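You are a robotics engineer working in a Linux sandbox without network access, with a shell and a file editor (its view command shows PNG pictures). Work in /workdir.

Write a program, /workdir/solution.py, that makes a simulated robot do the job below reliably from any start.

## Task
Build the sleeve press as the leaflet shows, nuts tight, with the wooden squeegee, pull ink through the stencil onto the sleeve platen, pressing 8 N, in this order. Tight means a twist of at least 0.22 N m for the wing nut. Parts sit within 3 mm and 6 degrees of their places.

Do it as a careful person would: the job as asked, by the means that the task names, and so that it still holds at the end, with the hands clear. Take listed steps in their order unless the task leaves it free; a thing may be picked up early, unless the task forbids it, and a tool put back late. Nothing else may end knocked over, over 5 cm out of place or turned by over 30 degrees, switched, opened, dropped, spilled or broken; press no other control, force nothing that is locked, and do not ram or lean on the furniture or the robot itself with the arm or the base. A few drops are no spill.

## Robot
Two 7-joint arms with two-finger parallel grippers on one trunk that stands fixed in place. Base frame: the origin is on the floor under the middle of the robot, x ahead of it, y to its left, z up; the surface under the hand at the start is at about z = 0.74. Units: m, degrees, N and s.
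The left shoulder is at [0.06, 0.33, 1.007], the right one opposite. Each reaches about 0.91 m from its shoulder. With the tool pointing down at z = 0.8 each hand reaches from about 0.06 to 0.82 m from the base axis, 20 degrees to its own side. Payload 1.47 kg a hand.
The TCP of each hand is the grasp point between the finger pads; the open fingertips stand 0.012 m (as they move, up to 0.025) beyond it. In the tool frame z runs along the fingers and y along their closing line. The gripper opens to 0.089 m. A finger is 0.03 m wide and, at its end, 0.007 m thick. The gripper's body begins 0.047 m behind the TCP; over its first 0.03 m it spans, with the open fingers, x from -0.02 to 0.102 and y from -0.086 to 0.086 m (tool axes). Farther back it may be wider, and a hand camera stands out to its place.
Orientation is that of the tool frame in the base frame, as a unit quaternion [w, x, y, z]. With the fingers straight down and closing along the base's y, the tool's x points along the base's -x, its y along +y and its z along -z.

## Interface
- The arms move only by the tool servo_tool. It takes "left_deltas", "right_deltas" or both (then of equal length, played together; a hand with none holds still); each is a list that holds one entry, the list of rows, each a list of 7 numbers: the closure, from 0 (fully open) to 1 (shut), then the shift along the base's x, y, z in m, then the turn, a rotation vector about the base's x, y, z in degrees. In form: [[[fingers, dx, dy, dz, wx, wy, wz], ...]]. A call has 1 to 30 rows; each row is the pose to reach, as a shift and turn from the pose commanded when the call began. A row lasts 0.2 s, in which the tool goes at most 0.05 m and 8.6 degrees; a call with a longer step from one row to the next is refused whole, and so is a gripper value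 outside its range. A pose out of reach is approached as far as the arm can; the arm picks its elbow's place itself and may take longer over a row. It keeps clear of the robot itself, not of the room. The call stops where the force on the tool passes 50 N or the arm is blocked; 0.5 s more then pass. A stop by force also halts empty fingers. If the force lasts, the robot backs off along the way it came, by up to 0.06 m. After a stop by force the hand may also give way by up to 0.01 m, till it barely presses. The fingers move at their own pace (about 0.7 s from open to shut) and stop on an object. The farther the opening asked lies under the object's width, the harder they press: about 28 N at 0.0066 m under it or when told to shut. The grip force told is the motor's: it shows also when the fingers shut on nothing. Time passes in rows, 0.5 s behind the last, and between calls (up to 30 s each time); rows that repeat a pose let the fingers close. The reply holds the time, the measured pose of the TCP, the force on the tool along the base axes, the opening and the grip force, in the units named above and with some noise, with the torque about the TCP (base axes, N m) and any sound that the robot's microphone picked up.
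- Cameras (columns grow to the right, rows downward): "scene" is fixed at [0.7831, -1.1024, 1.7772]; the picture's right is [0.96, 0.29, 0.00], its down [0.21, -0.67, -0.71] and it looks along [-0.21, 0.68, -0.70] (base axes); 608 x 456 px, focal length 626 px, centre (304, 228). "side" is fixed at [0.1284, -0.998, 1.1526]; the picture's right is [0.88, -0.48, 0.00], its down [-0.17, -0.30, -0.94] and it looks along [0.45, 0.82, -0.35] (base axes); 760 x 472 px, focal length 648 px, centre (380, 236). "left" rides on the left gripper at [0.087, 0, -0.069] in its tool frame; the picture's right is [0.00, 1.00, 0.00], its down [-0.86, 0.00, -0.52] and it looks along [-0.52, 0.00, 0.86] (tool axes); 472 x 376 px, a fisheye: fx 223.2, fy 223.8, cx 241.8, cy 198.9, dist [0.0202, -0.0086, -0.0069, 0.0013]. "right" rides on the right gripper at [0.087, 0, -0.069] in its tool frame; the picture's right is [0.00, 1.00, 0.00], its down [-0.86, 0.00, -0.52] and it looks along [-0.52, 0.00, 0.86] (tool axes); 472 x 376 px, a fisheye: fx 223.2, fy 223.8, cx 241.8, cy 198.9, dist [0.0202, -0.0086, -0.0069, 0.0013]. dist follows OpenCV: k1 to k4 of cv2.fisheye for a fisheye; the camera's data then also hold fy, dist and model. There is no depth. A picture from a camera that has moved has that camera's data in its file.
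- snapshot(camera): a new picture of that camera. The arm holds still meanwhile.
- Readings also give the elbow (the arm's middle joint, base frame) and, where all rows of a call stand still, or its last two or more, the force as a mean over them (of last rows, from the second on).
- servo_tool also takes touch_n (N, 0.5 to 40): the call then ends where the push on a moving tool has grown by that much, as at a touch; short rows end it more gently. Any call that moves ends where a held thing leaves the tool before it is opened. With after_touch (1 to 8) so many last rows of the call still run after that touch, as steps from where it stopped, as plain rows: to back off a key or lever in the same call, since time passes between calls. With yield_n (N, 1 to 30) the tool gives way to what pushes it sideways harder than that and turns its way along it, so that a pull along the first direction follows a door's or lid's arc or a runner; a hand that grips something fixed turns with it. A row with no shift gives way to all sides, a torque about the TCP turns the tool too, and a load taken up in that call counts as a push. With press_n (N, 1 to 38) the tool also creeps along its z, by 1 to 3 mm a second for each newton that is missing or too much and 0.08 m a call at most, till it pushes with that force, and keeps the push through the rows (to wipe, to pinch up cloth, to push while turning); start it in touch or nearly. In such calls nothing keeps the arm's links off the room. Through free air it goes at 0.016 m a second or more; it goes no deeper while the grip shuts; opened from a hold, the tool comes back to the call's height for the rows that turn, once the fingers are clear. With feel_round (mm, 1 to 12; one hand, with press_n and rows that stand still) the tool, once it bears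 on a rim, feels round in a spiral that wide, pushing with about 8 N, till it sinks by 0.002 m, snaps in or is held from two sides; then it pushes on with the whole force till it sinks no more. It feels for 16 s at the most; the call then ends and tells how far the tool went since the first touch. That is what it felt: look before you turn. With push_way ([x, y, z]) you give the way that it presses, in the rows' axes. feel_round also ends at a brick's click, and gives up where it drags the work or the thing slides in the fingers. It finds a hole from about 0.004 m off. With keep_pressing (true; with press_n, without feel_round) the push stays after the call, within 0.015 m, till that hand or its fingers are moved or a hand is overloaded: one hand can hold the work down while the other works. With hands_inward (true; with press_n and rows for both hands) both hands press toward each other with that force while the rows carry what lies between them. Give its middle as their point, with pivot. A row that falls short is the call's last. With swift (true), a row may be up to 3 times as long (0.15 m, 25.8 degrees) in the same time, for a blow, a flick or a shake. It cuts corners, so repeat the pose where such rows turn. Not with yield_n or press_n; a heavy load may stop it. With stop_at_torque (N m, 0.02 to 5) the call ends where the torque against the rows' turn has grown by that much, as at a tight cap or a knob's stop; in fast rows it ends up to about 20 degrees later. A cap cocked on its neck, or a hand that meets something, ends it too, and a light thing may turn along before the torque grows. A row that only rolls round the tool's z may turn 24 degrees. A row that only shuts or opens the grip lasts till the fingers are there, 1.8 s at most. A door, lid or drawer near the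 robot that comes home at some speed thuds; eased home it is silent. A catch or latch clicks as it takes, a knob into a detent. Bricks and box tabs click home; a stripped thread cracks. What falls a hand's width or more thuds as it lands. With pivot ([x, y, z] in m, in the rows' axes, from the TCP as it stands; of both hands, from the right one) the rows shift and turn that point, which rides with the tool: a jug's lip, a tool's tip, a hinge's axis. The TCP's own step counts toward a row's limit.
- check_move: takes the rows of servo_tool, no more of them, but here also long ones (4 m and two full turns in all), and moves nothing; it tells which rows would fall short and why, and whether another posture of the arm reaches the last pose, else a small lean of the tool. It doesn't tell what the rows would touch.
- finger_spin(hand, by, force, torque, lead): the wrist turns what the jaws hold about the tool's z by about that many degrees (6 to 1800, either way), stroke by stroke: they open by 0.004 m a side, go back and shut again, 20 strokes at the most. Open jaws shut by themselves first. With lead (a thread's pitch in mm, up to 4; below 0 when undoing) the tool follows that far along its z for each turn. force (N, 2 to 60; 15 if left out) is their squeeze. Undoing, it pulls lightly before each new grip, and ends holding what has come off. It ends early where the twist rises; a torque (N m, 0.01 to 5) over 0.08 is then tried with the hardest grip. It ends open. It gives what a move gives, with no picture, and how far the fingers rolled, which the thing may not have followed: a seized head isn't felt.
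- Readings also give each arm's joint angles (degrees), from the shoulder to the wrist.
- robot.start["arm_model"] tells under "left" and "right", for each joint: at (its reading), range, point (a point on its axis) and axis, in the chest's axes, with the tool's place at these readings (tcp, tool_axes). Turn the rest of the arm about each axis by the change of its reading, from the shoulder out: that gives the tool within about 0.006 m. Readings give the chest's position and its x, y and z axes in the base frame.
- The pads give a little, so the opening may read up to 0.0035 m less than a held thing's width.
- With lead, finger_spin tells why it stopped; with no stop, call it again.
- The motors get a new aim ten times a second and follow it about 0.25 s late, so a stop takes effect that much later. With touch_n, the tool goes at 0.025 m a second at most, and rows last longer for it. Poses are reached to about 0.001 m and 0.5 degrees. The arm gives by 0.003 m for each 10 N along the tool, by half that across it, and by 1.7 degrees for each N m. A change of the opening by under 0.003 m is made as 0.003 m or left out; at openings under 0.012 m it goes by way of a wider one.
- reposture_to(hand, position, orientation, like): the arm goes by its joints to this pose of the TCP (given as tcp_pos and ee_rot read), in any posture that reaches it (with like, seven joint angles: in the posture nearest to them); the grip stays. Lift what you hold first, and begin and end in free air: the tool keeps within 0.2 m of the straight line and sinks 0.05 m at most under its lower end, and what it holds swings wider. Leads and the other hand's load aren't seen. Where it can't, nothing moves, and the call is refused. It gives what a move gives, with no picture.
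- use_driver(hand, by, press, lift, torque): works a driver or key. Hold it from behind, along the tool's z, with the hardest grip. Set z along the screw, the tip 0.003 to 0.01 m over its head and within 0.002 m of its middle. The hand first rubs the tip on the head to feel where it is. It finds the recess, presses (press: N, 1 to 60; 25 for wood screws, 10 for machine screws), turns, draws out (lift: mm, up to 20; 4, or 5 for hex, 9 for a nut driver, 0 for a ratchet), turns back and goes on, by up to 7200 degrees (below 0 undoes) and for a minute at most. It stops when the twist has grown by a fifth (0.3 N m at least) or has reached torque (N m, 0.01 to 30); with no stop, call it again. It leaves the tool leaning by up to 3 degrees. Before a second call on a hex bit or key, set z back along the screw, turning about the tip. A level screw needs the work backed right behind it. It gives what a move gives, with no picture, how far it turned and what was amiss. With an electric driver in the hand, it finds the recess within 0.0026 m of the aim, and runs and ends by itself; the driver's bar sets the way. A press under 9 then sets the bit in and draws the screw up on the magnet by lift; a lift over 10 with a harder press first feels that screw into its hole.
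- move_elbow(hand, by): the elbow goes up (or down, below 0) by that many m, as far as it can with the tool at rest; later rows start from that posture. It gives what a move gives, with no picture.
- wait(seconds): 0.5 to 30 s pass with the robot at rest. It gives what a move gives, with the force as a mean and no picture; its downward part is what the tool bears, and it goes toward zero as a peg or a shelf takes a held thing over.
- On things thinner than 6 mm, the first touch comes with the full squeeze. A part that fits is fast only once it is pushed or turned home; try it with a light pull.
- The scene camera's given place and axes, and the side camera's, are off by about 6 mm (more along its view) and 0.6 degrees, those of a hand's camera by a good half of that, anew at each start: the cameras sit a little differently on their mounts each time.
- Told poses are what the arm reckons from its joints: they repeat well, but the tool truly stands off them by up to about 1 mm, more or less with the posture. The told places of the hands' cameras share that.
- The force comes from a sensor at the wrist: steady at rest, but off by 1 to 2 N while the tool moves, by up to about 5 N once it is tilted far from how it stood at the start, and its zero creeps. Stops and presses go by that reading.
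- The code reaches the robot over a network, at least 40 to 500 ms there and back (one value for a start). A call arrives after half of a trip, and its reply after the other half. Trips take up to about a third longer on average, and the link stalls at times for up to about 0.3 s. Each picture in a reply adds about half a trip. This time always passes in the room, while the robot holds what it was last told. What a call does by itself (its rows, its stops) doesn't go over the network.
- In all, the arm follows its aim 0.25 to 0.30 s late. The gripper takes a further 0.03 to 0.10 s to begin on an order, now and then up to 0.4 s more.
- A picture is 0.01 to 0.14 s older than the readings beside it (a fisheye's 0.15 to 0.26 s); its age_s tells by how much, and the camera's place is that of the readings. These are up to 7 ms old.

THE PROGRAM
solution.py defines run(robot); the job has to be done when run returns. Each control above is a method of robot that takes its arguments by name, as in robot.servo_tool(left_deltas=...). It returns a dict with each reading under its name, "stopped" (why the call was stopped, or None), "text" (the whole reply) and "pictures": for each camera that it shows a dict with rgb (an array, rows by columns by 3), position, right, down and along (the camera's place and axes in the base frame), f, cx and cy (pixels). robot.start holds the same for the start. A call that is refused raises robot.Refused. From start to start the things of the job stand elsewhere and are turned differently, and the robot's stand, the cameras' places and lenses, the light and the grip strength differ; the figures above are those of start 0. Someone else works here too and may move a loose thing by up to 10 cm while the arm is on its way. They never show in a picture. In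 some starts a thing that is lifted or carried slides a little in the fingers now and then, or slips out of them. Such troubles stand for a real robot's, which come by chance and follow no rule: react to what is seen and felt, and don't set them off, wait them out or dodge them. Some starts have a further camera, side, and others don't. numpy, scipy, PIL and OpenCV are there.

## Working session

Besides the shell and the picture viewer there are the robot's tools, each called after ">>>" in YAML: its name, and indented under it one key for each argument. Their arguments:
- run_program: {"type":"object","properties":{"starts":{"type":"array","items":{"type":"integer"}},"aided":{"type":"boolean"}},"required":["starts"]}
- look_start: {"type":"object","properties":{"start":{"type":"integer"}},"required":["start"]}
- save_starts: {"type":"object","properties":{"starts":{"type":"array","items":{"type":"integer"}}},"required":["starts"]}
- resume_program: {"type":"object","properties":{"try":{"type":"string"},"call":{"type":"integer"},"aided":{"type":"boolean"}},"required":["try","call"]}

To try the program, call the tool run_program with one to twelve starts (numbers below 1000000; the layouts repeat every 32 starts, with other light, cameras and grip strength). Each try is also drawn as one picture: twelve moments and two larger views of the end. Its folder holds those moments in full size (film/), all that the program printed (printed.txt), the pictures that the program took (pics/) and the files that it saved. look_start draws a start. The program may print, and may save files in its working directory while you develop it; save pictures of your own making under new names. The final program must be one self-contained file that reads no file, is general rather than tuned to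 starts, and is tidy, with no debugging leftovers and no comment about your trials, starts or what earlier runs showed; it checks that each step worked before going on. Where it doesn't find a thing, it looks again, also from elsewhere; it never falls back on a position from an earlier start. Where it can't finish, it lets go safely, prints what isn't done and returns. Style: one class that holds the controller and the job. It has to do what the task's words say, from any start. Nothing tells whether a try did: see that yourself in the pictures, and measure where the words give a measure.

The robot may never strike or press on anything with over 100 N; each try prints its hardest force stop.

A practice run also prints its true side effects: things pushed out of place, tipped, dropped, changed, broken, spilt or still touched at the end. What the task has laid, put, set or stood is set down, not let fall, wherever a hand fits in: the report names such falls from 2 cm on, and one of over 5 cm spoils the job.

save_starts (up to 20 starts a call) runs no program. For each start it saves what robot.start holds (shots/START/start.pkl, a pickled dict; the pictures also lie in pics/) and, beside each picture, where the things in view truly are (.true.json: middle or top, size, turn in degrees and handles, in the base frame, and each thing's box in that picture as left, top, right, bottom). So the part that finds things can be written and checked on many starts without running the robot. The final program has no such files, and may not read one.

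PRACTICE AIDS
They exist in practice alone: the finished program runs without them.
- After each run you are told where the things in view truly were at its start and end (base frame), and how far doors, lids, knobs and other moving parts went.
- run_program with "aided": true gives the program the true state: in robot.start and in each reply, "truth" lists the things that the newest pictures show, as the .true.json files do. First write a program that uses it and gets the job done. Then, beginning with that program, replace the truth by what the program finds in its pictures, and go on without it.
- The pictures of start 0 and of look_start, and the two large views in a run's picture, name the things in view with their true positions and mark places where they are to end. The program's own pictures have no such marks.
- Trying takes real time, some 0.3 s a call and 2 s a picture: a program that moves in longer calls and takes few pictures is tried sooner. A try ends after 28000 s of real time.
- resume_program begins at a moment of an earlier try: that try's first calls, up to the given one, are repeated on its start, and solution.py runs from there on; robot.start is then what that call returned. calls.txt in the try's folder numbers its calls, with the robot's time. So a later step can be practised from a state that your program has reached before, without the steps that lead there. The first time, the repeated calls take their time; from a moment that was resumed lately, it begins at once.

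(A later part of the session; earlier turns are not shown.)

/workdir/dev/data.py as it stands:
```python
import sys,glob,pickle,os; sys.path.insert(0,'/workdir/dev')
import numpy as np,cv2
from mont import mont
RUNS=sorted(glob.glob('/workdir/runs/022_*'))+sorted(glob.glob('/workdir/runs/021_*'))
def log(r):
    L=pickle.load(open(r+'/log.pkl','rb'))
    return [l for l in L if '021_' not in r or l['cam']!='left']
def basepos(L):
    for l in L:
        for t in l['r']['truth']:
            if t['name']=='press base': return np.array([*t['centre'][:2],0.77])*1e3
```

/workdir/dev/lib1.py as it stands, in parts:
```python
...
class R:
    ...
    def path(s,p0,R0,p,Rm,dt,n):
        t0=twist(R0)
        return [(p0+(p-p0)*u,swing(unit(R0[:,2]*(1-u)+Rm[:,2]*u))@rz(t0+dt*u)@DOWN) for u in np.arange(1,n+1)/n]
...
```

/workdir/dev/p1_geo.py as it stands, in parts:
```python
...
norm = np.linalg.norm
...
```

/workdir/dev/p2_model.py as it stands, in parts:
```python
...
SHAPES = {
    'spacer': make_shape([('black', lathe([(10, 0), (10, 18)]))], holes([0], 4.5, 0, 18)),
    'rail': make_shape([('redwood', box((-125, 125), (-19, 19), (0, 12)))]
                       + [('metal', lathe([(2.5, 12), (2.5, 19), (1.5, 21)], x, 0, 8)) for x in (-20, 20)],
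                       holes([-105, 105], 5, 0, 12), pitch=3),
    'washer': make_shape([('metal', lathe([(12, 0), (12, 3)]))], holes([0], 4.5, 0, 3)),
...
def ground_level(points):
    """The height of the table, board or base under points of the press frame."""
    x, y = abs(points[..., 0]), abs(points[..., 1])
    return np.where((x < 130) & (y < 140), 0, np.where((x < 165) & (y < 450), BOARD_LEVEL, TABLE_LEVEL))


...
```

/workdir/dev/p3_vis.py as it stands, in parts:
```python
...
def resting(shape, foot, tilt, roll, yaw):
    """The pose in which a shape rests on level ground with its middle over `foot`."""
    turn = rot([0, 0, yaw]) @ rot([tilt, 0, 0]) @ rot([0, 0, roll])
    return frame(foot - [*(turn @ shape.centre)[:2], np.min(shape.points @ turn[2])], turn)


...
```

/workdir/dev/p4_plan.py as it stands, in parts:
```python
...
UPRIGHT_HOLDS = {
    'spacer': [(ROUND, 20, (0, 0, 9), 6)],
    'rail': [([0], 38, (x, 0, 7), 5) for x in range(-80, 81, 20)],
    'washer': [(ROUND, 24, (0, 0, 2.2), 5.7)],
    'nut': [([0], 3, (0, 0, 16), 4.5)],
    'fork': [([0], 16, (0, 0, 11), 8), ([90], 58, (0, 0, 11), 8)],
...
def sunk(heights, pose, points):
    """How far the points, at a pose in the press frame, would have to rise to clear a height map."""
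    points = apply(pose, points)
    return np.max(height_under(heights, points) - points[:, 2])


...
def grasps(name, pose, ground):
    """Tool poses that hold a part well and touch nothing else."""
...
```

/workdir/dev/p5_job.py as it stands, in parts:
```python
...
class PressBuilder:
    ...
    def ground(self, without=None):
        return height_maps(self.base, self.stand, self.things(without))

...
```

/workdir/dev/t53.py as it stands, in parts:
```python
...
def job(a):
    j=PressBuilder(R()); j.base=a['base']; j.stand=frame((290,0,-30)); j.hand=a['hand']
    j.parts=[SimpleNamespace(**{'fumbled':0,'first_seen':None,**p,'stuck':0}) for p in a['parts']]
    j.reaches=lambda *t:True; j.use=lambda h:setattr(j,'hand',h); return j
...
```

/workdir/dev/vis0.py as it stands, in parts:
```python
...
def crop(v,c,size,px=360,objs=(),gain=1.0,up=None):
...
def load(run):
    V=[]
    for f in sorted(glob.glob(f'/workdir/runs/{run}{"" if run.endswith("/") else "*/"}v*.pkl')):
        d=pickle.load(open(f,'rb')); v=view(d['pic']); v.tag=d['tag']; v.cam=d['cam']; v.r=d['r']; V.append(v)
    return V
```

```bash
cd /workdir; cat dev/p2_model.py
```

```text
# ---------------------------------------------------------------- models

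def make_shape(pieces, rims=(), pitch=1.5):
    """A rigid thing made of coloured convex solids, with points along its edges for matching against pictures.

    A rim is the mouth of a hole: (x, y, z, radius, 1 if it faces up or -1 if it faces down).
    """
    colours, solids = zip(*pieces)
    faces, edges = [], []
    for solid in solids:
        hull = ConvexHull(solid)
        faces.append(np.unique(hull.equations.round(5), axis=0))
        for i, (corners, neighbours) in enumerate(zip(hull.simplices, hull.neighbors)):
            for k, j in enumerate(neighbours):
                first, second = hull.equations[i, :3], hull.equations[j, :3]
                if j > i and first @ second < 0.9999:
                    a, b = solid[np.delete(corners, k)]
                    count = max(1, round(norm(b - a) / pitch))
                    edges += [[a + (b - a) * (n + 0.5) / count, unit(b - a), first, second] for n in range(count)]
    creases = len(edges)
    for x, y, z, radius, facing in rims:
        for a in np.linspace(0, 2 * np.pi, 20, endpoint=False):
            edges.append([[x + radius * np.cos(a), y + radius * np.sin(a), z], [-np.sin(a), np.cos(a), 0],
                          facing * UP, facing * UP])
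    edge, tangent, first, second = np.array(edges).transpose(1, 0, 2)
    sharp = np.sum(first * second, axis=1) < 0.8
    sharp[creases:] = True
    points = np.vstack(solids)
    centre = (points.min(0) + points.max(0)) / 2
    return SimpleNamespace(colours=colours, solids=solids, points=points, centre=centre, faces=faces, edge=edge,
                           radius=norm(points - centre, axis=1).max(), tangent=tangent, first=first, second=second,
                           sharp=sharp)


def hides(shape, points, eye):
    """Which of the points the shape hides from the eye; all in its own frame."""
    hidden = np.zeros(len(points), bool)
    for faces in shape.faces:
        height = points @ faces[:, :3].T + faces[:, 3]
        rate = (eye - points) @ faces[:, :3].T
        crossing = -height / np.where(abs(rate) < 1e-9, 1e-9, rate)
        hidden |= np.where(rate < 0, crossing, 0).max(1).clip(0) < np.where(rate >= 0, crossing, 1).min(1)
    return hidden


def visible_edges(shape, eye):
    """The shape's edge points that are seen from the eye, and which of them lie on an outline."""
    first = np.sum(shape.first * (eye - shape.edge), axis=1)
    second = np.sum(shape.second * (eye - shape.edge), axis=1)
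    outline = first * second < 0
    index = np.flatnonzero(outline | (shape.sharp & (first > 0) & (second > 0)))
    index = index[~hides(shape, shape.edge[index] + 0.25 * unit(shape.first[index] + shape.second[index]), eye)]
    return index, outline[index]


def holes(xs, radius, bottom=None, top=None):
    return [(x, 0, z, radius, facing) for x in xs for z, facing in ((bottom, -1), (top, 1)) if z is not None]


TABLE_LEVEL, BOARD_LEVEL, TABLE_EDGE = -30, -18, -204
STAND_DEPTH, STAND_WIDTH, STAND_HEIGHT = 194, 420, 265
POSTS = [(60, -365), (60, -421)]
STUDS = [(105, -105), (105, 105)]
PEGS = [(-110, -55), (-110, 55)]
WING = [(8, 3.5), (16, 6.5), (19, 13.5), (18, 20), (12.5, 20), (7.5, 9.5)]
HANDLE = [(-28, 25), (28, 25), (28, 71), (24, 75), (-24, 75), (-28, 71)]
CHEEK = [(9, 0), (29, 0), (29, 19), (19, 23), (9, 19)]
MESH = box((-100, 100), (-75, 75), [0.5])

BASE = make_shape([('walnut', box((-130, 130), (-140, 140), (-18, 0)))]
                  + [('metal', lathe([(4, 0), (4, 42), (3, 44)], x, y, 16)) for x, y in STUDS]
                  + [('metal', lathe([(4, 0), (4, 19), (2, 26)], x, 0, 16)) for x in (-45, 35)]
                  + [('metal', lathe([(3.75, 0), (3.75, 6), (1.5, 12)], x, y, 16)) for x, y in PEGS], pitch=4)
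BOARD = make_shape([('board', box((-165, 165), (-450, 450), (TABLE_LEVEL, BOARD_LEVEL)))]
                   + [('pine', box((40 + s * 6, 40 + s * 20), (175, 245), (BOARD_LEVEL, 1))) for s in (1, -1)]
                   + [('pine', box((x - 9, x + 9), (275, 435), (BOARD_LEVEL, -10))) for x in (-55, 125)]
                   + [('pine', lathe([(r, BOARD_LEVEL), (r, top)], x, y, 12))
                      for x, y in POSTS for r, top in ((7, -9), (3.5, 1))], pitch=20)
SHAPES = {
    'spacer': make_shape([('black', lathe([(10, 0), (10, 18)]))], holes([0], 4.5, 0, 18)),
    'rail': make_shape([('redwood', box((-125, 125), (-19, 19), (0, 12)))]
                       + [('metal', lathe([(2.5, 12), (2.5, 19), (1.5, 21)], x, 0, 8)) for x in (-20, 20)],
                       holes([-105, 105], 5, 0, 12), pitch=3),
    'washer': make_shape([('metal', lathe([(12, 0), (12, 3)]))], holes([0], 4.5, 0, 3)),
    'nut': make_shape([('metal', lathe([(8, 0), (8, 10)], sides=24))] + [('metal', slab(WING, 3, s)) for s in (1, -1)],
                      holes([0], 4, 0, 10), pitch=1.2),
    'fork': make_shape([('yellow', box((-29, 29), (-8, 8), (0, 4)))]
                       + [('yellow', slab(CHEEK, 16, s)) for s in (1, -1)], holes([-20, 20], 3.5, 0)),
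    'riser': make_shape([('pine', box((-58, 58), (-18, 18), (0, 17)))], holes([-40, 40], 5, 0, 17), pitch=2.5),
    'platen': make_shape([('black', box((-75, 75), (-28, 28), (9, 12))), ('pine', box((-75, 75), (-28, 28), (0, 9)))],
                         holes([-40, 40], 5, 0), pitch=3),
    'pad': make_shape([('blue', lathe([(15, 0), (15, 30)])),
                       ('metal', lathe([(3, 30), (3, 38), (1.2, 43)], sides=12))], holes([0], 4, 0)),
    'screen': make_shape([('metal', box((-100, 100), (s * 57, s * 75), (0, 18))) for s in (1, -1)]
                         + [('metal', box((s * 82, s * 100), (-75, 75), (0, 18))) for s in (1, -1)]
                         + [('metal', box((100, 118), (-7, 7), (9, 17)))], pitch=4),
    'squeegee': make_shape([('redwood', slab(HANDLE, 22)),
                            ('yellow', box((-30, 30), (-4, 4), (0, 25)))], pitch=2),
}

# The ways in which each part can rest: (tilt about its x, roll about its z, the turn after which it looks the same).
RESTS = {
    'spacer': [(0, 0, 0), (90, 0, 180)],
    'rail': [(0, 0, 180)],
    'washer': [(0, 0, 0)],
    'nut': [(0, 0, 180), (90, 0, 360), (92, 18, 360), (92, -18, 360), (119, 0, 360), (180, 0, 180)],
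    'fork': [(0, 0, 180), (90, 0, 360), (90, 90, 360), (180, 0, 180)],
    'riser': [(0, 0, 180), (90, 0, 180)],
    'platen': [(0, 0, 180)],
    'pad': [(0, 0, 0), (90, 0, 360)],
    'screen': [(0, 0, 360)],
    'squeegee': [(0, 0, 180), (90, 0, 360), (90, 90, 360), (180, 0, 180)],
}

# Each material's log brightness and two log tints relative to the board's, then their spreads.
COLOURS = {
    'board': ((-0.03, 0, 0), (0.16, 0.018, 0.011)),
    'table': ((-0.17, -0.27, -0.11), (0.3, 0.028, 0.022)),
    'walnut': ((-0.55, 0.02, 0.09), (0.17, 0.045, 0.016)),
    'redwood': ((-0.46, 0.16, 0.125), (0.19, 0.06, 0.025)),
    'pine': ((-0.2, 0.19, 0), (0.22, 0.04, 0.02)),
    'black': ((-0.95, -0.24, 0.03), (0.22, 0.06, 0.02)),
    'metal': ((0, -0.2, 0.02), (0.28, 0.06, 0.017)),
    'blue': ((-0.35, -0.84, -0.11), (0.3, 0.13, 0.06)),
    'yellow': ((-0.25, 0.7, -0.36), (0.32, 0.2, 0.13)),
}
LOOKALIKES = [{'metal', 'black'}, {'black', 'blue'}, {'redwood', 'pine'}, {'pine', 'yellow'}]
TINTS = np.array([[1 / 3, 1 / 3, 1 / 3], [0.55, 0.28, -0.83], [0.83, -1.38, 0.55]], np.float32)


OPEN, WRIST_HEIGHT, WRIST_OFFSET = 88.8, 247, 76
CAMERA = np.array([87., 0, -69])


def gripper_boxes(narrowest, widest):
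    """Boxes in the tool frame round the fingers as they move between two openings, then round the rest of the hand."""
    tip, half = fingertip(narrowest), widest / 2
    fingers, rest = [], []
    for s in (1, -1):
        fingers += [((-15.5, 15.5), (s * narrowest / 2, s * (half + 7)), (tip - 40, tip)),
                    ((-7.5, 7.5), (s * (half + 7), s * (half + 15)), (tip - 40, tip - 12))]
        rest += [((-15, 15), (s * half, s * (half + 24)), (tip - 60, tip - 36)),
                 ((-13, 13), (s * half, s * (half + 44)), (-95, tip - 58))]
    rest += [((-26, 26), (-53, 53), (-95, -47)), ((-39, 39), (-53, 53), (-200, -95)),
             ((-58, -34), (-19, 19), (-122, -86)), ((70, 114), (-20, 20), (-108, -62))]
    return fingers, rest


@lru_cache(maxsize=64)
def gripper_points(narrowest, widest):
    """Points on the fingers, then on the rest of the hand and wherever the wrist may be, in the tool frame."""
    fingers, rest = gripper_boxes(narrowest, widest)
    wrist = [rot([0, 0, a]) @ ([WRIST_OFFSET, 0, -WRIST_HEIGHT] + rot([0, b, 0]) @ [45, 0, 0])
             for a in range(-125, 126, 10) for b in range(0, 360, 30)]
    return np.vstack([lattice(b, 4) for b in fingers]), np.vstack([lattice(b, 12) for b in rest] + [wrist])


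# ---------------------------------------------------------------- the lie of the ground

MAP_CORNER, MAP_CELL, MAP_SIZE = np.array([-300., -640]), 2, (640, 380)


def ground_level(points):
    """The height of the table, board or base under points of the press frame."""
    x, y = abs(points[..., 0]), abs(points[..., 1])
    return np.where((x < 130) & (y < 140), 0, np.where((x < 165) & (y < 450), BOARD_LEVEL, TABLE_LEVEL))


def stand_level(stand, points, margin):
    """The height of the leaflet's stand, whose face leans back, within a margin of points of the press frame."""
    x, y, _ = np.moveaxis(apply(inv(stand), points), -1, 0)
    rise = np.clip(2 * (x + STAND_DEPTH / 2 + 8 + margin), 0, STAND_HEIGHT + margin)
    return TABLE_LEVEL + rise * (abs(y) < STAND_WIDTH / 2 + margin)


def disc(radius):
    return cv2.getStructuringElement(cv2.MORPH_ELLIPSE, (2 * round(radius / MAP_CELL) + 1,) * 2)


def height_maps(base, stand, things):
    """How high things stand over the press frame: exactly, with a narrow margin round them and with a wide one."""
    heights = np.full(MAP_SIZE, TABLE_LEVEL, np.float32)
    solids = [apply(inv(base) @ pose, solid) for shape, pose in [(BOARD, base), (BASE, base), *things]
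              for solid in shape.solids + (MESH,) * (shape is SHAPES['screen'])]
    for solid in sorted(solids, key=lambda solid: solid[:, 2].max()):
        paint(heights, (solid[:, :2] - MAP_CORNER) / MAP_CELL, round(solid[:, 2].max(), 1))
    y, x = np.indices(MAP_SIZE) * MAP_CELL + MAP_CORNER[::-1, None, None]
    with_stand = np.maximum(heights, np.float32(stand_level(stand, np.dstack([x, y, 0 * x]), 6)))
    return SimpleNamespace(base=base, back=inv(base), things=things, tops=heights, exact=with_stand,
                           narrow=cv2.dilate(with_stand, disc(2)), wide=cv2.dilate(with_stand, disc(8)))


def height_under(heights, points):
    cells = ((points[..., :2] - MAP_CORNER) / MAP_CELL).round().astype(int).clip(0, np.array(MAP_SIZE[::-1]) - 1)
    return heights[cells[..., 1], cells[..., 0]]
```

```bash
cd /workdir; cat runs/037_start492/printed.txt | cut -c1-110; ls runs/037_start492/film; cat dev/dbg.py; cat dev/build.sh; cat dev/variant.py; cat dev/variant_light.txt
```

```text
fitting a nut: stopped in row 4 (right hand): the held thing left the tool; the commanded pose is now the meas
fitting a nut: there is no room for the fingers
wing nut tightened with 0.44 N m
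fitting a nut: there is no room for the fingers
fitting a nut: there is no room for the fingers
fitting a nut: there is no room for the fingers
fitting a nut: there is no room for the fingers
fitting a nut: there is no room for the fingers
fitting a nut: there is no room for the fingers
fitting a nut: there is no room for the fingers
fitting a nut: there is no room for the fingers
fitting a nut: there is no room for the fingers
fitting a nut: there is no room for the fingers
fitting a nut: there is no room for the fingers
wing nut tightened with 0.42 N m
fitting a platen: stopped in row 7 (right hand): the held thing left the tool; the commanded pose is now the m
fitting a platen: something is in the way of the fingers
fitting a platen: something is in the way of the fingers
fitting a platen: there is no room for the fingers
fitting a platen: there is no room for the fingers
fitting a screen: stopped in row 1 (left hand): the held thing left the tool; the commanded pose is now the me
stroke pulled with 7.7 N; 99% of the print shows
putting the squeegee back: it does not go down
Done.
00_0s.png
01_58s.png
02_132s.png
03_214s.png
04_336s.png
05_522s.png
06_717s.png
07_938s.png
08_1163s.png
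09_1430s.png
10_1761s.png
11_2061s.png


# ---- development wrapper (not part of the final program)
import pickle as _pickle, time as _time, traceback as _tb, resource as _res
_LOG = open('log.pkl', 'wb'); _TR = open('trace.txt', 'w'); _S = SimpleNamespace(n=0, pics=0, depth=0, job=None, truth=[], capped=False)
def _note(*a):
    print('%6.1f #%d %s' % (_S.job.state['time'] if _S.job else 0, _S.n, ' ' * _S.depth), *a, file=_TR, flush=True)
class _Robot:
    def __init__(s, r): s._r = r; s.start = r.start; s.Refused = r.Refused
    def __getattr__(s, m):
        def call(**k):
            _S.n += 1
            if _S.job and _S.job.state['time'] > _CAP and not _S.capped: _S.capped = True; raise KeyError('cap')
            try: r = getattr(s._r, m)(**k)
            except s._r.Refused as e: _note('REFUSED', m, str(e)[:200]); raise
            if m == 'snapshot': _S.pics += 1; _S.truth = r.get('truth') or []
            if m == 'check_move' and 'short' in r['text']: _note('check', r['text'][:150])
            _pickle.dump(dict(n=_S.n, m=m, k=k, pic=_S.pics, r={a: b for a, b in r.items() if a != 'pictures'}), _LOG); _LOG.flush()
            return r
        return call
def _fmt(x):
    j = _S.job
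    if isinstance(x, np.ndarray) and x.shape == (4, 4):
        p = x if j.base is None else inv(j.base) @ x
        return '<%.1f %.1f %.1f|%.0f>' % (*p[:3, 3], min(tilt_of(p), 180 - tilt_of(p)))
    if isinstance(x, SimpleNamespace):
        if hasattr(x, 'name'): return x.name + (_fmt(x.pose) + ' t%.0f' % tilt_of(x.pose) if x.pose is not None else '?')
        if hasattr(x, 'place'): return 'plan(%s %s>%s c%.1f)' % (_fmt(x.grasp), 'fit' if x.goal is not None else 'stage', _fmt(x.place), x.cost)
        if hasattr(x, 'in_part'): return 'grasp(%s w%d l%d g%d)' % (x.hand, x.width, x.lean, x.grounded)
        return 'ns'
    if isinstance(x, (float, np.floating)): return '%.1f' % x
    if isinstance(x, (list, tuple, range)): return '[%d]' % len(x)
    return '' if callable(x) else str(x)
def _trace(name, quiet=False):
    f = getattr(PressBuilder, name)
    def g(self, *a, **k):
        if not quiet: _note(name, *map(_fmt, a))
        _S.depth += 1; t = _time.process_time()
        try: r = f(self, *a, **k)
        except Exception as e:
            _S.depth -= 1; _note('!!', name, str(e)[:120]); raise
        _S.depth -= 1
        if quiet or name in ('plan', 'find', 'inspect', 'click', 'come_over', 'tighten'):
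            _note('=', name, *(map(_fmt, a) if quiet or name == 'inspect' else ()), '->', _fmt(r), 'F', self.reading('contact_force'), 'M%.2f' % self.reading('moment')[2], 'w%.1f' % (self.reading('width') * 1e3), _fmt(self.tool()) if quiet else 'cpu%.1f' % (_time.process_time() - t))
        _pickle.dump(dict(n=_S.n, m='after', k=name, pic=_S.pics, base=self.base, mount=dict(self.mount), hand=self.hand, parts=[dict(vars(p)) for p in self.parts], load=self.load and (self.load.part.name, self.load.grasp.in_part)), _LOG)
        return r
    setattr(PressBuilder, name, g)
for _n in 'get_bearings survey inspect find plan nudge pick set_down untangle insert click come_over screw_down tighten pull put_away take_stock confirm sweep_platen comb park'.split():
    if hasattr(PressBuilder, _n): _trace(_n)
for _n in 'descend grip spin touch_base sight_base sink feel_round'.split(): _trace(_n, True)
_refine = refine
def refine(shape, pose, views, *a, **k):
    import sys
    r = _refine(shape, pose, views, *a, **k); who = sys._getframe(1).f_code.co_name
    if who != 'locate':
        c = apply(r[0], shape.centre); t = min(_S.truth, key=lambda t: norm(np.array(t['centre']) * 1e3 - c), default=None)
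        _note('refine', who, 'moved', (c - apply(pose, shape.centre)).round(1), 'turn', rotvec(r[0][:3, :3] @ pose[:3, :3].T).round(1), 'sup %.2f' % r[1], t and ('vs %s %s t%s' % (t['name'], (c - np.array(t['centre']) * 1e3).round(1), t.get('tilt'))))
    return r
_locate = locate
def locate(name, *a, **k):
    r = _locate(name, *a, **k)
    _note('locate', name, ['%s %.2f+%.2f' % (_fmt(f.pose), f.agreement, f.support) for f in r[:3]])
    return r
import os as _os
_START = int(_os.getcwd().rsplit('start', 1)[1]); _CAP = 1e9
exec(open('/workdir/dev/variant.py').read())
def run(robot):
    _S.job = PressBuilder(_Robot(robot))
    try: _S.job.work()
    except KeyError as e: _note(_tb.format_exc()); print('stopped', e)
    except Exception: _note(_tb.format_exc()); print(_tb.format_exc()[-600:])
    print('t=%.0f calls=%d pics=%d cpu=%.0f mem=%d' % (_S.job.state['time'], _S.n, _S.pics, _time.process_time(), _res.getrusage(0).ru_maxrss / 1e3))
cd /workdir/dev; cat p1_geo.py p2_model.py p3_vis.py p4_plan.py p5_job.py > ../solution.py
[ "$1" = dbg ] && cat dbg.py >> ../solution.py
python -m py_compile ../solution.py && wc -l ../solution.py
ATTEMPTS = 9; _CAP = 3200
_attempt0 = PressBuilder.attempt
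_out = []
def _attempt(self, name, action, *a):
    try: action(*a); return True
    except (RuntimeError, self.robot.Refused) as e:
        s = str(e); _note('SETBACK', name, s[:150]); _out.append(s if s == 'DROP' else '.'); return False
PressBuilder.attempt = _attempt
def _work(self):
    steps = [('b', self.get_bearings)] + [(n, self.fit, n) for n in LEAFLET for _ in range(STOCK[n])] + [('pull', self.pull), ('away', self.put_away)]
    line = []
    for s in steps:
        _out.clear(); ok = self.persist(*s)
        if _out or not ok: line.append(s[0] + ':' + ''.join(_out).replace('DROP', 'D') + ('' if ok else ' FAILED'))
        if not ok and s[0] in ('b', 'spacer', 'rail'): break
    self.attempt('park', self.park); print(' '.join(line))
PressBuilder.work = _work

def _work2(self):
    self.persist('b', self.get_bearings)
    platen = [p for p in self.parts if p.name == 'platen'][0]; self.inspect(platen); rng = np.random.default_rng(_START)
    def put(name, x):
        part = self.find(name); ground = self.ground(part)
        spot = apply(platen.pose, [x, rng.uniform(-14, 14), 12])
        G = sorted((g for g in grasps(name, part.pose, ground)), key=lambda g: g.cost + strain(self.shoulder['right'], g.tool, self.base)); g = G[0]; g.hand = 'right'
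        self.use('right'); self.pick(part, g)
        place = next(set_downs(self.shoulder['right'], name, g, g.lean, [spot], self.ground(part)), None)
        if place is None:
            place = shifted(g.tool, spot - apply(part.pose, SHAPES[name].centre)); place[2, 3] = g.tool[2, 3] + spot[2] - apply(part.pose, SHAPES[name].points)[:, 2].min() + 2
        self.set_down(place); _note('PUT', name)
    self.attempt('put', put, 'spacer', [-62, -20, 25, 62][_START % 4]) or [self.attempt('c', m) for m in (self.let_go, self.rise)]
    for k in range(2):
        _out.clear(); print(self.persist('spacer', self.fit, 'spacer'), len(_out))
    self.attempt('park', self.park)
if 479 <= _START <= 482: PressBuilder.work = _work2; _CAP = 1500
ATTEMPTS = 9; _CAP = 3200
_rng = np.random.default_rng(_START); _dropped = set()
_P = dict(spacer=.05, rail=.1, washer=.15, nut=.3, fork=.2, riser=.2, platen=.1, pad=.05, screen=.1, squeegee=.2)
_pick0 = PressBuilder.pick
def _pick(self, part, grasp):
    _pick0(self, part, grasp)
    if id(part) in _dropped or _rng.random() > _P[part.name]: return
    _dropped.add(id(part)); T = self.tool(); seats = self.seats(part.name) or [frame((64, 0, 0))]
    way = (self.base @ seats[0] @ grasp.in_part - T)[:3, 3] * [1, 1, 0] * _rng.choice([0, _rng.random(), _rng.random()])
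    end = self.hover(turned_about(shifted(T, way), T[:3, 3] + way, _rng.normal(0, 3, 3) * (1 if SHAPES[part.name].radius < 90 else .3)))
    if strain(self.shoulder[self.hand], end, self.base) > 4 or self.meets_stand(end): end = T
    self.follow([end]); _note('DROP', part.name, _fmt(self.tool()))
    self.opening[self.hand] = grasp.width + 5
    try: self.follow([shifted(end, unit(way + 1e-3) * [12, 12, 0])] * 2, shift=6)
    except RuntimeError: pass
    raise RuntimeError('DROP')
PressBuilder.pick = _pick
_attempt0 = PressBuilder.attempt
_out = []
def _attempt(self, name, action, *a):
    try: action(*a); return True
    except (RuntimeError, self.robot.Refused) as e:
        s = str(e); _note('SETBACK', name, s[:150]); _out.append(s if s == 'DROP' else '.'); return False
PressBuilder.attempt = _attempt
def _work(self):
    steps = [('b', self.get_bearings)] + [(n, self.fit, n) for n in LEAFLET for _ in range(STOCK[n])] + [('pull', self.pull), ('away', self.put_away)]
    line = []
    for s in steps:
        _out.clear(); ok = self.persist(*s)
        if _out or not ok: line.append(s[0] + ':' + ''.join(_out).replace('DROP', 'D') + ('' if ok else ' FAILED'))
        if not ok and s[0] in ('b', 'spacer', 'rail'): break
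    self.attempt('park', self.park); print(' '.join(line))
PressBuilder.work = _work
```

View /workdir/runs/037_start492/film.png

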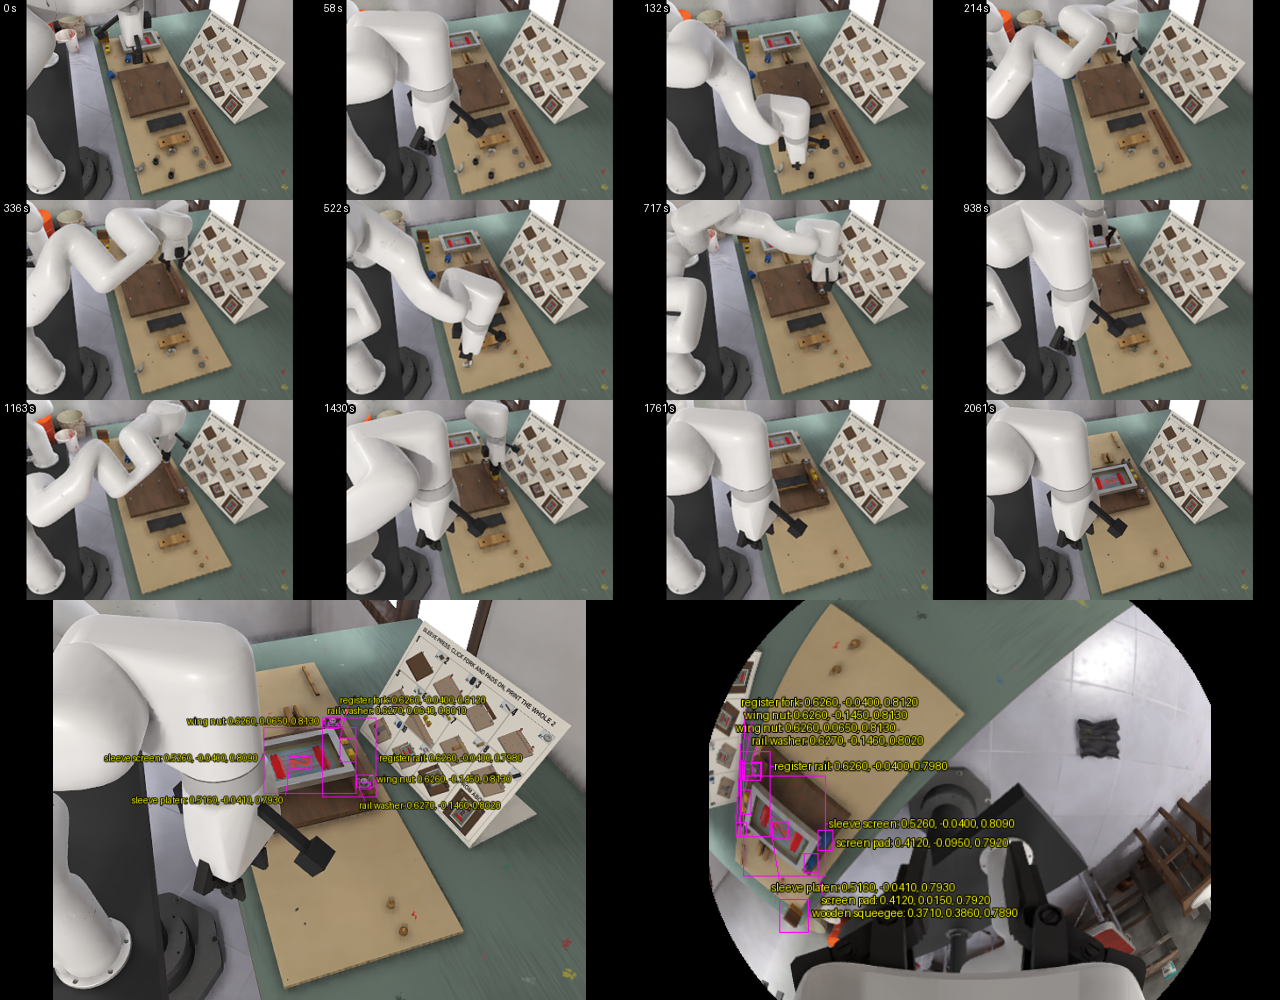

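```bash
cd /workdir; cat > dev/t67.py <<'E'
"""crops of a clean run's pictures round a world point: run t0 t1 x y z step"""
import sys,json,glob,os,numpy as np,cv2
from PIL import Image, ImageDraw
run=sys.argv[1]; t0,t1=map(float,sys.argv[2:4]); P=np.array(list(map(float,sys.argv[4:7]))); step=int(sys.argv[7]); half=int(sys.argv[8]) if len(sys.argv)>8 else 45
d=f'/workdir/runs/{run}/'
fs=[f for f in sorted(glob.glob(d+'pics/*.png'),key=lambda f:int(os.path.basename(f).split('_')[0])) if not os.path.basename(f).startswith('000')]
calls=[l.split() for l in open(d+'calls.txt')]
sn=[(int(c[0]),float(c[1])) for c in calls if c[3]=='snapshot']
out=[]
for (n,t),f in zip(sn,fs):
    if t0<t<t1:
        j=json.load(open(f[:-4]+'.json')); v=P-np.array(j['position']); c=np.array([v@j['right'],v@j['down'],v@j['along']])
        if c[2]<0.02 or np.linalg.norm(v)>0.25: continue
        uv=cv2.fisheye.projectPoints(c[None,None],np.zeros(3),np.zeros(3),np.array([[j['f'],0,j['cx']],[0,j['fy'],j['cy']],[0,0,1.]]),np.array(j['dist']))[0][0,0]
        im=Image.open(f).crop((int(uv[0]-half),int(uv[1]-half),int(uv[0]+half),int(uv[1]+half))).resize((230,230),Image.BICUBIC)
        ImageDraw.Draw(im).text((2,2),f'{n} {t:.0f}s',fill='yellow'); out.append(im)
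out=out[::step][:24]
M=Image.new('RGB',(230*6,230*((len(out)+5)//6)))
for i,im in enumerate(out): M.paste(im,(230*(i%6),230*(i//6)))
M.save('/workdir/view/a.png'); print(len(out))
E
python3 - <<'E'
import json,glob
for f in glob.glob('/workdir/shots/12/pics/000_scene.true.json'):
    for t in json.load(open(f)): print(t['name'],t['centre'],t.get('yaw'))
E
awk '$2>730 && $2<1130' runs/037_start492/calls.txt | awk '{printf "%s%s ", substr($4,1,2), ($4=="check_move"? "@"int($2):"")}'
```

```text
se se se se se se se se se ch@744 se se se se se se sn se sn se sn ch@762 se se se se se sn se sn se sn ch@778 se se se se se sn se sn se sn se sn se se sn se sn se sn se sn se se sn se sn se sn ch@851 se se se se se sn se sn se sn ch@866 se se se se se se sn se sn se sn ch@884 se se se se se se sn se sn se sn ch@903 se se se se se sn se sn se sn se sn se se sn se sn se sn se sn se se sn se sn se sn ch@977 se se se se se sn se sn se sn ch@996 se se se se se sn se sn se sn ch@1014 se se se se se se sn se sn se sn ch@1032 se se se se se se sn se sn se sn se sn se se sn se sn se sn se sn se se sn se sn se sn ch@1109 se sn se sn se se se se se se sn se sn Traceback (most recent call last):
  File "<stdin>", line 3, in <module>
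TypeError: string indices must be integers, not 'str'
```

```bash
cd /workdir; python3 - <<'E'
import json,glob
j=json.load(open('/workdir/shots/12/pics/000_scene.true.json'))
for t in j['things']:
    if 'riser' in t['name'] or 'nut' in t['name']: print(t['name'],t['centre'],t.get('yaw'))
E
```

```text
platen riser [0.521, -0.337, 0.761] -90.0
wing nut [0.498, -0.378, 0.76] 10.0
wing nut [0.371, -0.408, 0.76] -157.0
```

```bash
cd /workdir; python3 dev/t67.py 037_start492 470 1125 0.498 -0.372 0.76 2 50
```

```text
24
```

View /workdir/view/a.png

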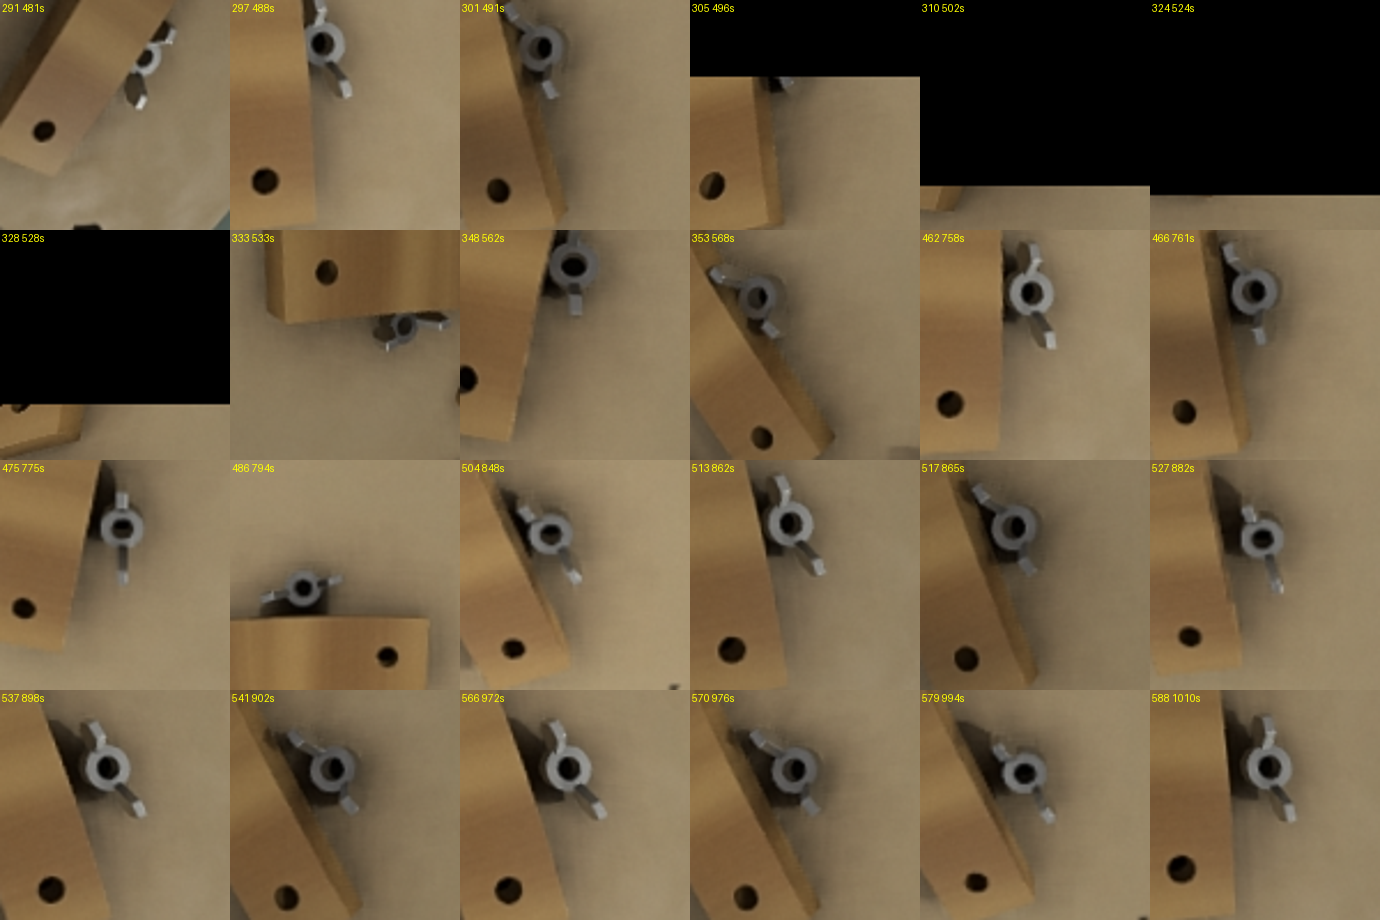

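```bash
cd /workdir/dev; cat t58.py; cat sub.py; cat t53.py | head -60; cat lg.py | head -50
```

```text
# random rest poses near walls: is there a grasp, or a nudge that frees?
from t53 import *
r,L=load('031_start433'); a=[l for l in L if l['m']=='after' and l['k']=='get_bearings'][0]; j=job(a); rng=np.random.default_rng(int(sys.argv[2])); name=sys.argv[1]
p=[p for p in j.parts if p.name==name][0]; g=j.ground(p); sh=SHAPES[name]; res={}; t0=time.time()
while sum(len(v) for v in res.values())<int(sys.argv[3]):
    xy=rng.uniform([-200,-460],[175,460]); tilt,roll,_=RESTS[name][rng.integers(len(RESTS[name]))]
    lev=float(ground_level(np.array([*xy,0])))
    P=resting(sh,np.array([*xy,lev]),tilt,roll,rng.uniform(0,360))
    if sunk(g.exact,P,sh.edge)>.5 or sunk(g.wide,P,sh.edge)<2: continue
    W=j.base@P
    if any(grasps(name,W,g)): k='grasp'
    else:
        S=list(nudges(name,W,g)); b=min(S,key=lambda s:s.cost) if S else None
        k='none' if b is None else ('drag' if b.on_top else 'push')+(' frees' if b.cost<0 else ' only')
    res.setdefault(k,[]).append((*xy.round().astype(int).tolist(),tilt))
print(name,{k:len(v) for k,v in res.items()},'none:',res.get('none',[])[:8],'%.0fs'%(time.time()-t0))
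def sub(f,a,b,n=1):
    s=open(f).read(); assert s.count(a)==n,(f,a,s.count(a)); open(f,'w').write(s.replace(a,b))
def cut(f,a,b,new):
    s=open(f).read(); i=s.index(a); j=s.index(b,i); open(f,'w').write(s[:i]+new+s[j:])
# planner on logged situations
import lg, glob, sys, re, time
from lg import *
class R:
    class Refused(Exception): pass
    start=pickle.load(open('/workdir/shots/0/start.pkl','rb'))
def job(a):
    j=PressBuilder(R()); j.base=a['base']; j.stand=frame((290,0,-30)); j.hand=a['hand']
    j.parts=[SimpleNamespace(**{'fumbled':0,'first_seen':None,**p,'stuck':0}) for p in a['parts']]
    j.reaches=lambda *t:True; j.use=lambda h:setattr(j,'hand',h); return j
def goals(j,name): return [j.base@g for g in (j.seats(name) or [frame((STROKE_START,0,STENCIL_LEVEL),UP*t) for t in(90,270)])]
if __name__=='__main__':
  D=sorted(sum((glob.glob(f'/workdir/runs/{x}_*') for x in sys.argv[1].split(',')),[])); N=0
  for d in D[int(sys.argv[2])::2]:
    r,L=load(d.split('/')[-1]); tr=open(d+'/trace.txt').read()
    for m in re.finditer(r'#(\d+) += plan -> plan\(grasp\((\w+) w(\d+) l(\S+) g\d\) (\w+)>\S+ \S+ \S+ c(\S+)\)[^\n]*\n[^\n]* pick (\w+)<(\S+) (\S+) (\S+)\|',tr):
        a=[l for l in L if l['m']=='after' and l['k']=='plan' and l['n']==int(m[1])][0]; j=job(a); name=m[7]
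        c=apply(j.base,[float(m[k]) for k in(8,9,10)]); p=min((p for p in j.parts if p.name==name and p.pose is not None),key=lambda p:norm(p.pose[:3,3]-c)); N+=1
        try: P=j.plan(p,goals(j,name)); o=(P.grasp.hand,'fit' if P.goal is not None else 'stage',P.cost)
        except RuntimeError as e: o=(None,'NONE',99)
        if o[1]!=m[5] or o[2]>float(m[6])+1.5: print(d[-3:],m[1],name,m[2],m[5],m[6],'->',o[0],o[1],'%.1f'%o[2])
  print(N,'plans')
from mk import *
import json
def rundir(x): return '/workdir/runs/'+x if os.path.isdir('/workdir/runs/'+x) else sorted(glob.glob(f'/workdir/runs/{x}*'))[-1]
def load(x):
    r=rundir(x); L=[]
    with open(r+'/log.pkl','rb') as f:
        while True:
            try: L.append(pickle.load(f))
            except Exception: break
    st={}
    for l in L:
        if 'r' in l and l['m']!='check_move': st={**st,**l['r']}; l['r']=st
    return r,L
def picture(r,k):
    f=[f for f in sorted(glob.glob(r+'/pics/*.png'),key=lambda f:int(os.path.basename(f).split('_')[0])) if not os.path.basename(f).startswith('000')][k-1]
    p=json.load(open(f[:-3]+'json')); p['rgb']=cv2.imread(f)[...,::-1].copy(); return p
def after(L,n): return [l for l in L if l['m']=='after' and l['n']<=n][-1]
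def viewat(r,L,n):
    l=[l for l in L if l['n']==n and l['m']=='snapshot'][0]; h=l['k']['camera']; a=[x for x in L if x['m']=='after' and x['k']=='get_bearings']
    return mkview(dict(pic=picture(r,l['pic']),tag=n,r=l['r'],cam=h),a[0]['mount'][h] if a else np.eye(4))
def snaps(L,a,b): return [l['n'] for l in L if l['m']=='snapshot' and a<=l['n']<=b]
def show(L,a,b):
    for l in L:
        if a<=l['n']<=b and l['m']=='servo_tool':
            h=[k for k in l['k'] if k.endswith('deltas')][0][:-7]; r=l['r']; T=toolpose(r,h); B=after(L,max(l['n'],60))['base']; rows=np.array(l['k'][h+'_deltas'][0])
            print(l['n'],'%.1f'%r['time'],h[0],len(rows),'d',(rows[-1,1:4]*1e3).round(1),'at',apply(inv(B),T[:3,3]).round(1),'tw%.0f'%twist_of(T[:3,:3]),'F',r[h+'_contact_force'],'M',r[h+'_moment'],'w%.1f'%(r[h+'_width']*1e3),'q7 %.0f'%r[h+'_joint angles'][6],(r['stopped'] or '')[:45],[s for s in('thud','snap','click','crack') if s in r['text']])
def joints(L,a,b):
    for l in L:
        if a<=l['n']<=b and l['m']=='servo_tool':
            h=[k for k in l['k'] if k.endswith('deltas')][0][:-7]; r=l['r']; T=toolpose(r,h); rows=np.array(l['k'][h+'_deltas'][0])
            print(l['n'],h[0],len(rows),'d',(rows[-1,1:4]*1e3).round().astype(int),'%.0f'%rows[-1,6],'at',T[:3,3].round().astype(int),'tw%.0f l%.0f'%(twist_of(T[:3,:3]),180-tilt_of(T)),'q',np.round(r[h+'_joint angles']).astype(int).tolist(),'e',np.round(np.array(r[h+'_elbow'])*1e3).astype(int).tolist(),(r['stopped'] or '')[30:70],'OUT' if 'out of reach' in r['text'] else '')
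```

```bash
cd /workdir; for r in runs/035_* runs/036_* runs/030_* runs/028_*; do echo -n "$(basename $r): "; grep SETBACK $r/trace.txt | sed 's/.*SETBACK //' | cut -c1-40 | sort | uniq -c | awk '{$1=$1; printf "%s; ", $0}'; echo; done | grep -v ': $' | cut -c1-260 | head -40
```

```text
035_start467: 1 nut it is fast already; 1 nut stopped in row 6 (right hand): the h; 1 nut the grip missed; 1 nut the nut does not run down; 1 platen stopped in row 5 (right hand): th; 1 spacer stopped in row 7 (right hand): th; 
035_start468: 1 nut stopped in row 8 (right hand): the h; 
035_start469: 1 nut stopped in row 5 (right hand): the h; 1 riser stopped in row 5 (right hand): the; 1 spacer the grip missed; 
035_start472: 1 away it does not go down; 1 nut stopped in row 5 (right hand): the h; 
035_start474: 2 spacer the hand does not get there; 
035_start475: 1 nut it is not where it was; 
035_start476: 1 nut stopped in row 1 (right hand): the h; 1 platen stopped in row 5 (right hand): th; 1 platen stopped in row 6 (right hand): th; 
035_start477: 2 fork there is no room for the fingers; 2 pad there is no room for the fingers; 
035_start478: 1 pad there is no room for the fingers; 
036_start391: 1 nut it found no way there; nothing moved; 
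036_start467: 1 nut it lies awkwardly; 1 nut stopped in row 1 (right hand): the h; 3 nut the grip missed; 1 pad the grip missed; 
036_start474: 1 rail it does not sit in its place; 
036_start479: 1 spacer it is not where it was; 1 spacer it lies awkwardly; 3 spacer the grip missed; 
036_start480: 1 spacer it is not to be seen; 1 spacer it is not where it was; 1 spacer the grip missed; 
036_start481: 1 spacer it is not where it was; 
036_start482: 1 spacer it is not where it was; 
036_start483: 1 rail stopped in row 6 (right hand): the; 
036_start484: 1 spacer stopped in row 9 (right hand): th; 
036_start485: 1 spacer stopped in row 4 (right hand): th; 
036_start486: 1 spacer it is not where it was; 
```

```bash
cd /workdir/dev; for f in p1_geo p2_model p3_vis p4_plan p5_job; do cp $f.py bak_${f}_037.txt; done; cat mk.py | head -20
cat > t68.py <<'E'
# upright parts close to walls: share with a grasp
from t53 import *
r,L=load('035_start469'); a=[l for l in L if l['m']=='after' and l['k']=='get_bearings'][0]; j=job(a); name=sys.argv[1]
p=[p for p in j.parts if p.name==name][0]; g=j.ground(p); sh=SHAPES[name]; rng=np.random.default_rng(1); P_=[]
while len(P_)<int(sys.argv[2]):
    xy=rng.uniform([-160,-440],[160,440]); lev=float(ground_level(np.array([*xy,0])))
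    P=resting(sh,np.array([*xy,lev]),0,0,rng.uniform(0,360))
    if sunk(g.exact,P,sh.edge)>.5 or sunk(g.wide,P,sh.edge)<2: continue
    P_.append(j.base@P)
print(sum(any(grasps(name,W,g)) for W in P_),len(P_))
UPRIGHT_HOLDS['nut'].append(([90],38,(0,0,15),6))
print(sum(any(grasps(name,W,g)) for W in P_),len(P_))
E
python3 t68.py nut 150
```

```text
import glob
exec(''.join(open(f).read() for f in sorted(glob.glob('/workdir/dev/p[1-5]_*.py'))))
from data import *
def toolpose(r,h):
    w,x,y,z=r[h+'_ee_rot']; return frame(np.array(r[h+'_tcp_pos'])*1e3,Rotation.from_quat([x,y,z,w]).as_matrix())
def mkview(l,mount=np.eye(4)):
    v=make_view(l['pic'],mount); v.tag=l['tag']; v.truth=l['r'].get('truth'); v.h=l['cam']
    if l['cam'] in('left','right'):
        T=toolpose(l['r'],l['cam']); f,r=gripper_boxes(*[l['r'][l['cam']+'_width']*1e3]*2); v.tool=T
        for b in f+r[:5]: paint(v.usable,project(v,apply(T,lattice(b,12))),0,4)
    return v
def crop(v,c,size,px=240,objs=(),gain=1.0,img=None):
    eye=v.pose[:3,3]; z=unit(c-eye); x=unit(np.cross(v.pose[:3,1],z)); y=np.cross(z,x)
    g=(np.arange(px)-px/2+.5)*size/px
    P=c+g[None,:,None]*x+g[:,None,None]*y
    im=cv2.remap(v.image if img is None else img,project(v,P).astype('float32'),None,cv2.INTER_CUBIC)[...,::-1]
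    im=(im*gain).clip(0,255).astype('uint8').copy()
    for S,T in objs:
        i,s=visible_edges(S,apply(inv(T),eye)); Q=apply(T,S.edge[i])-eye
        Q=Q/(Q@z)[:,None]*norm(c-eye)
108 150
126 150
```

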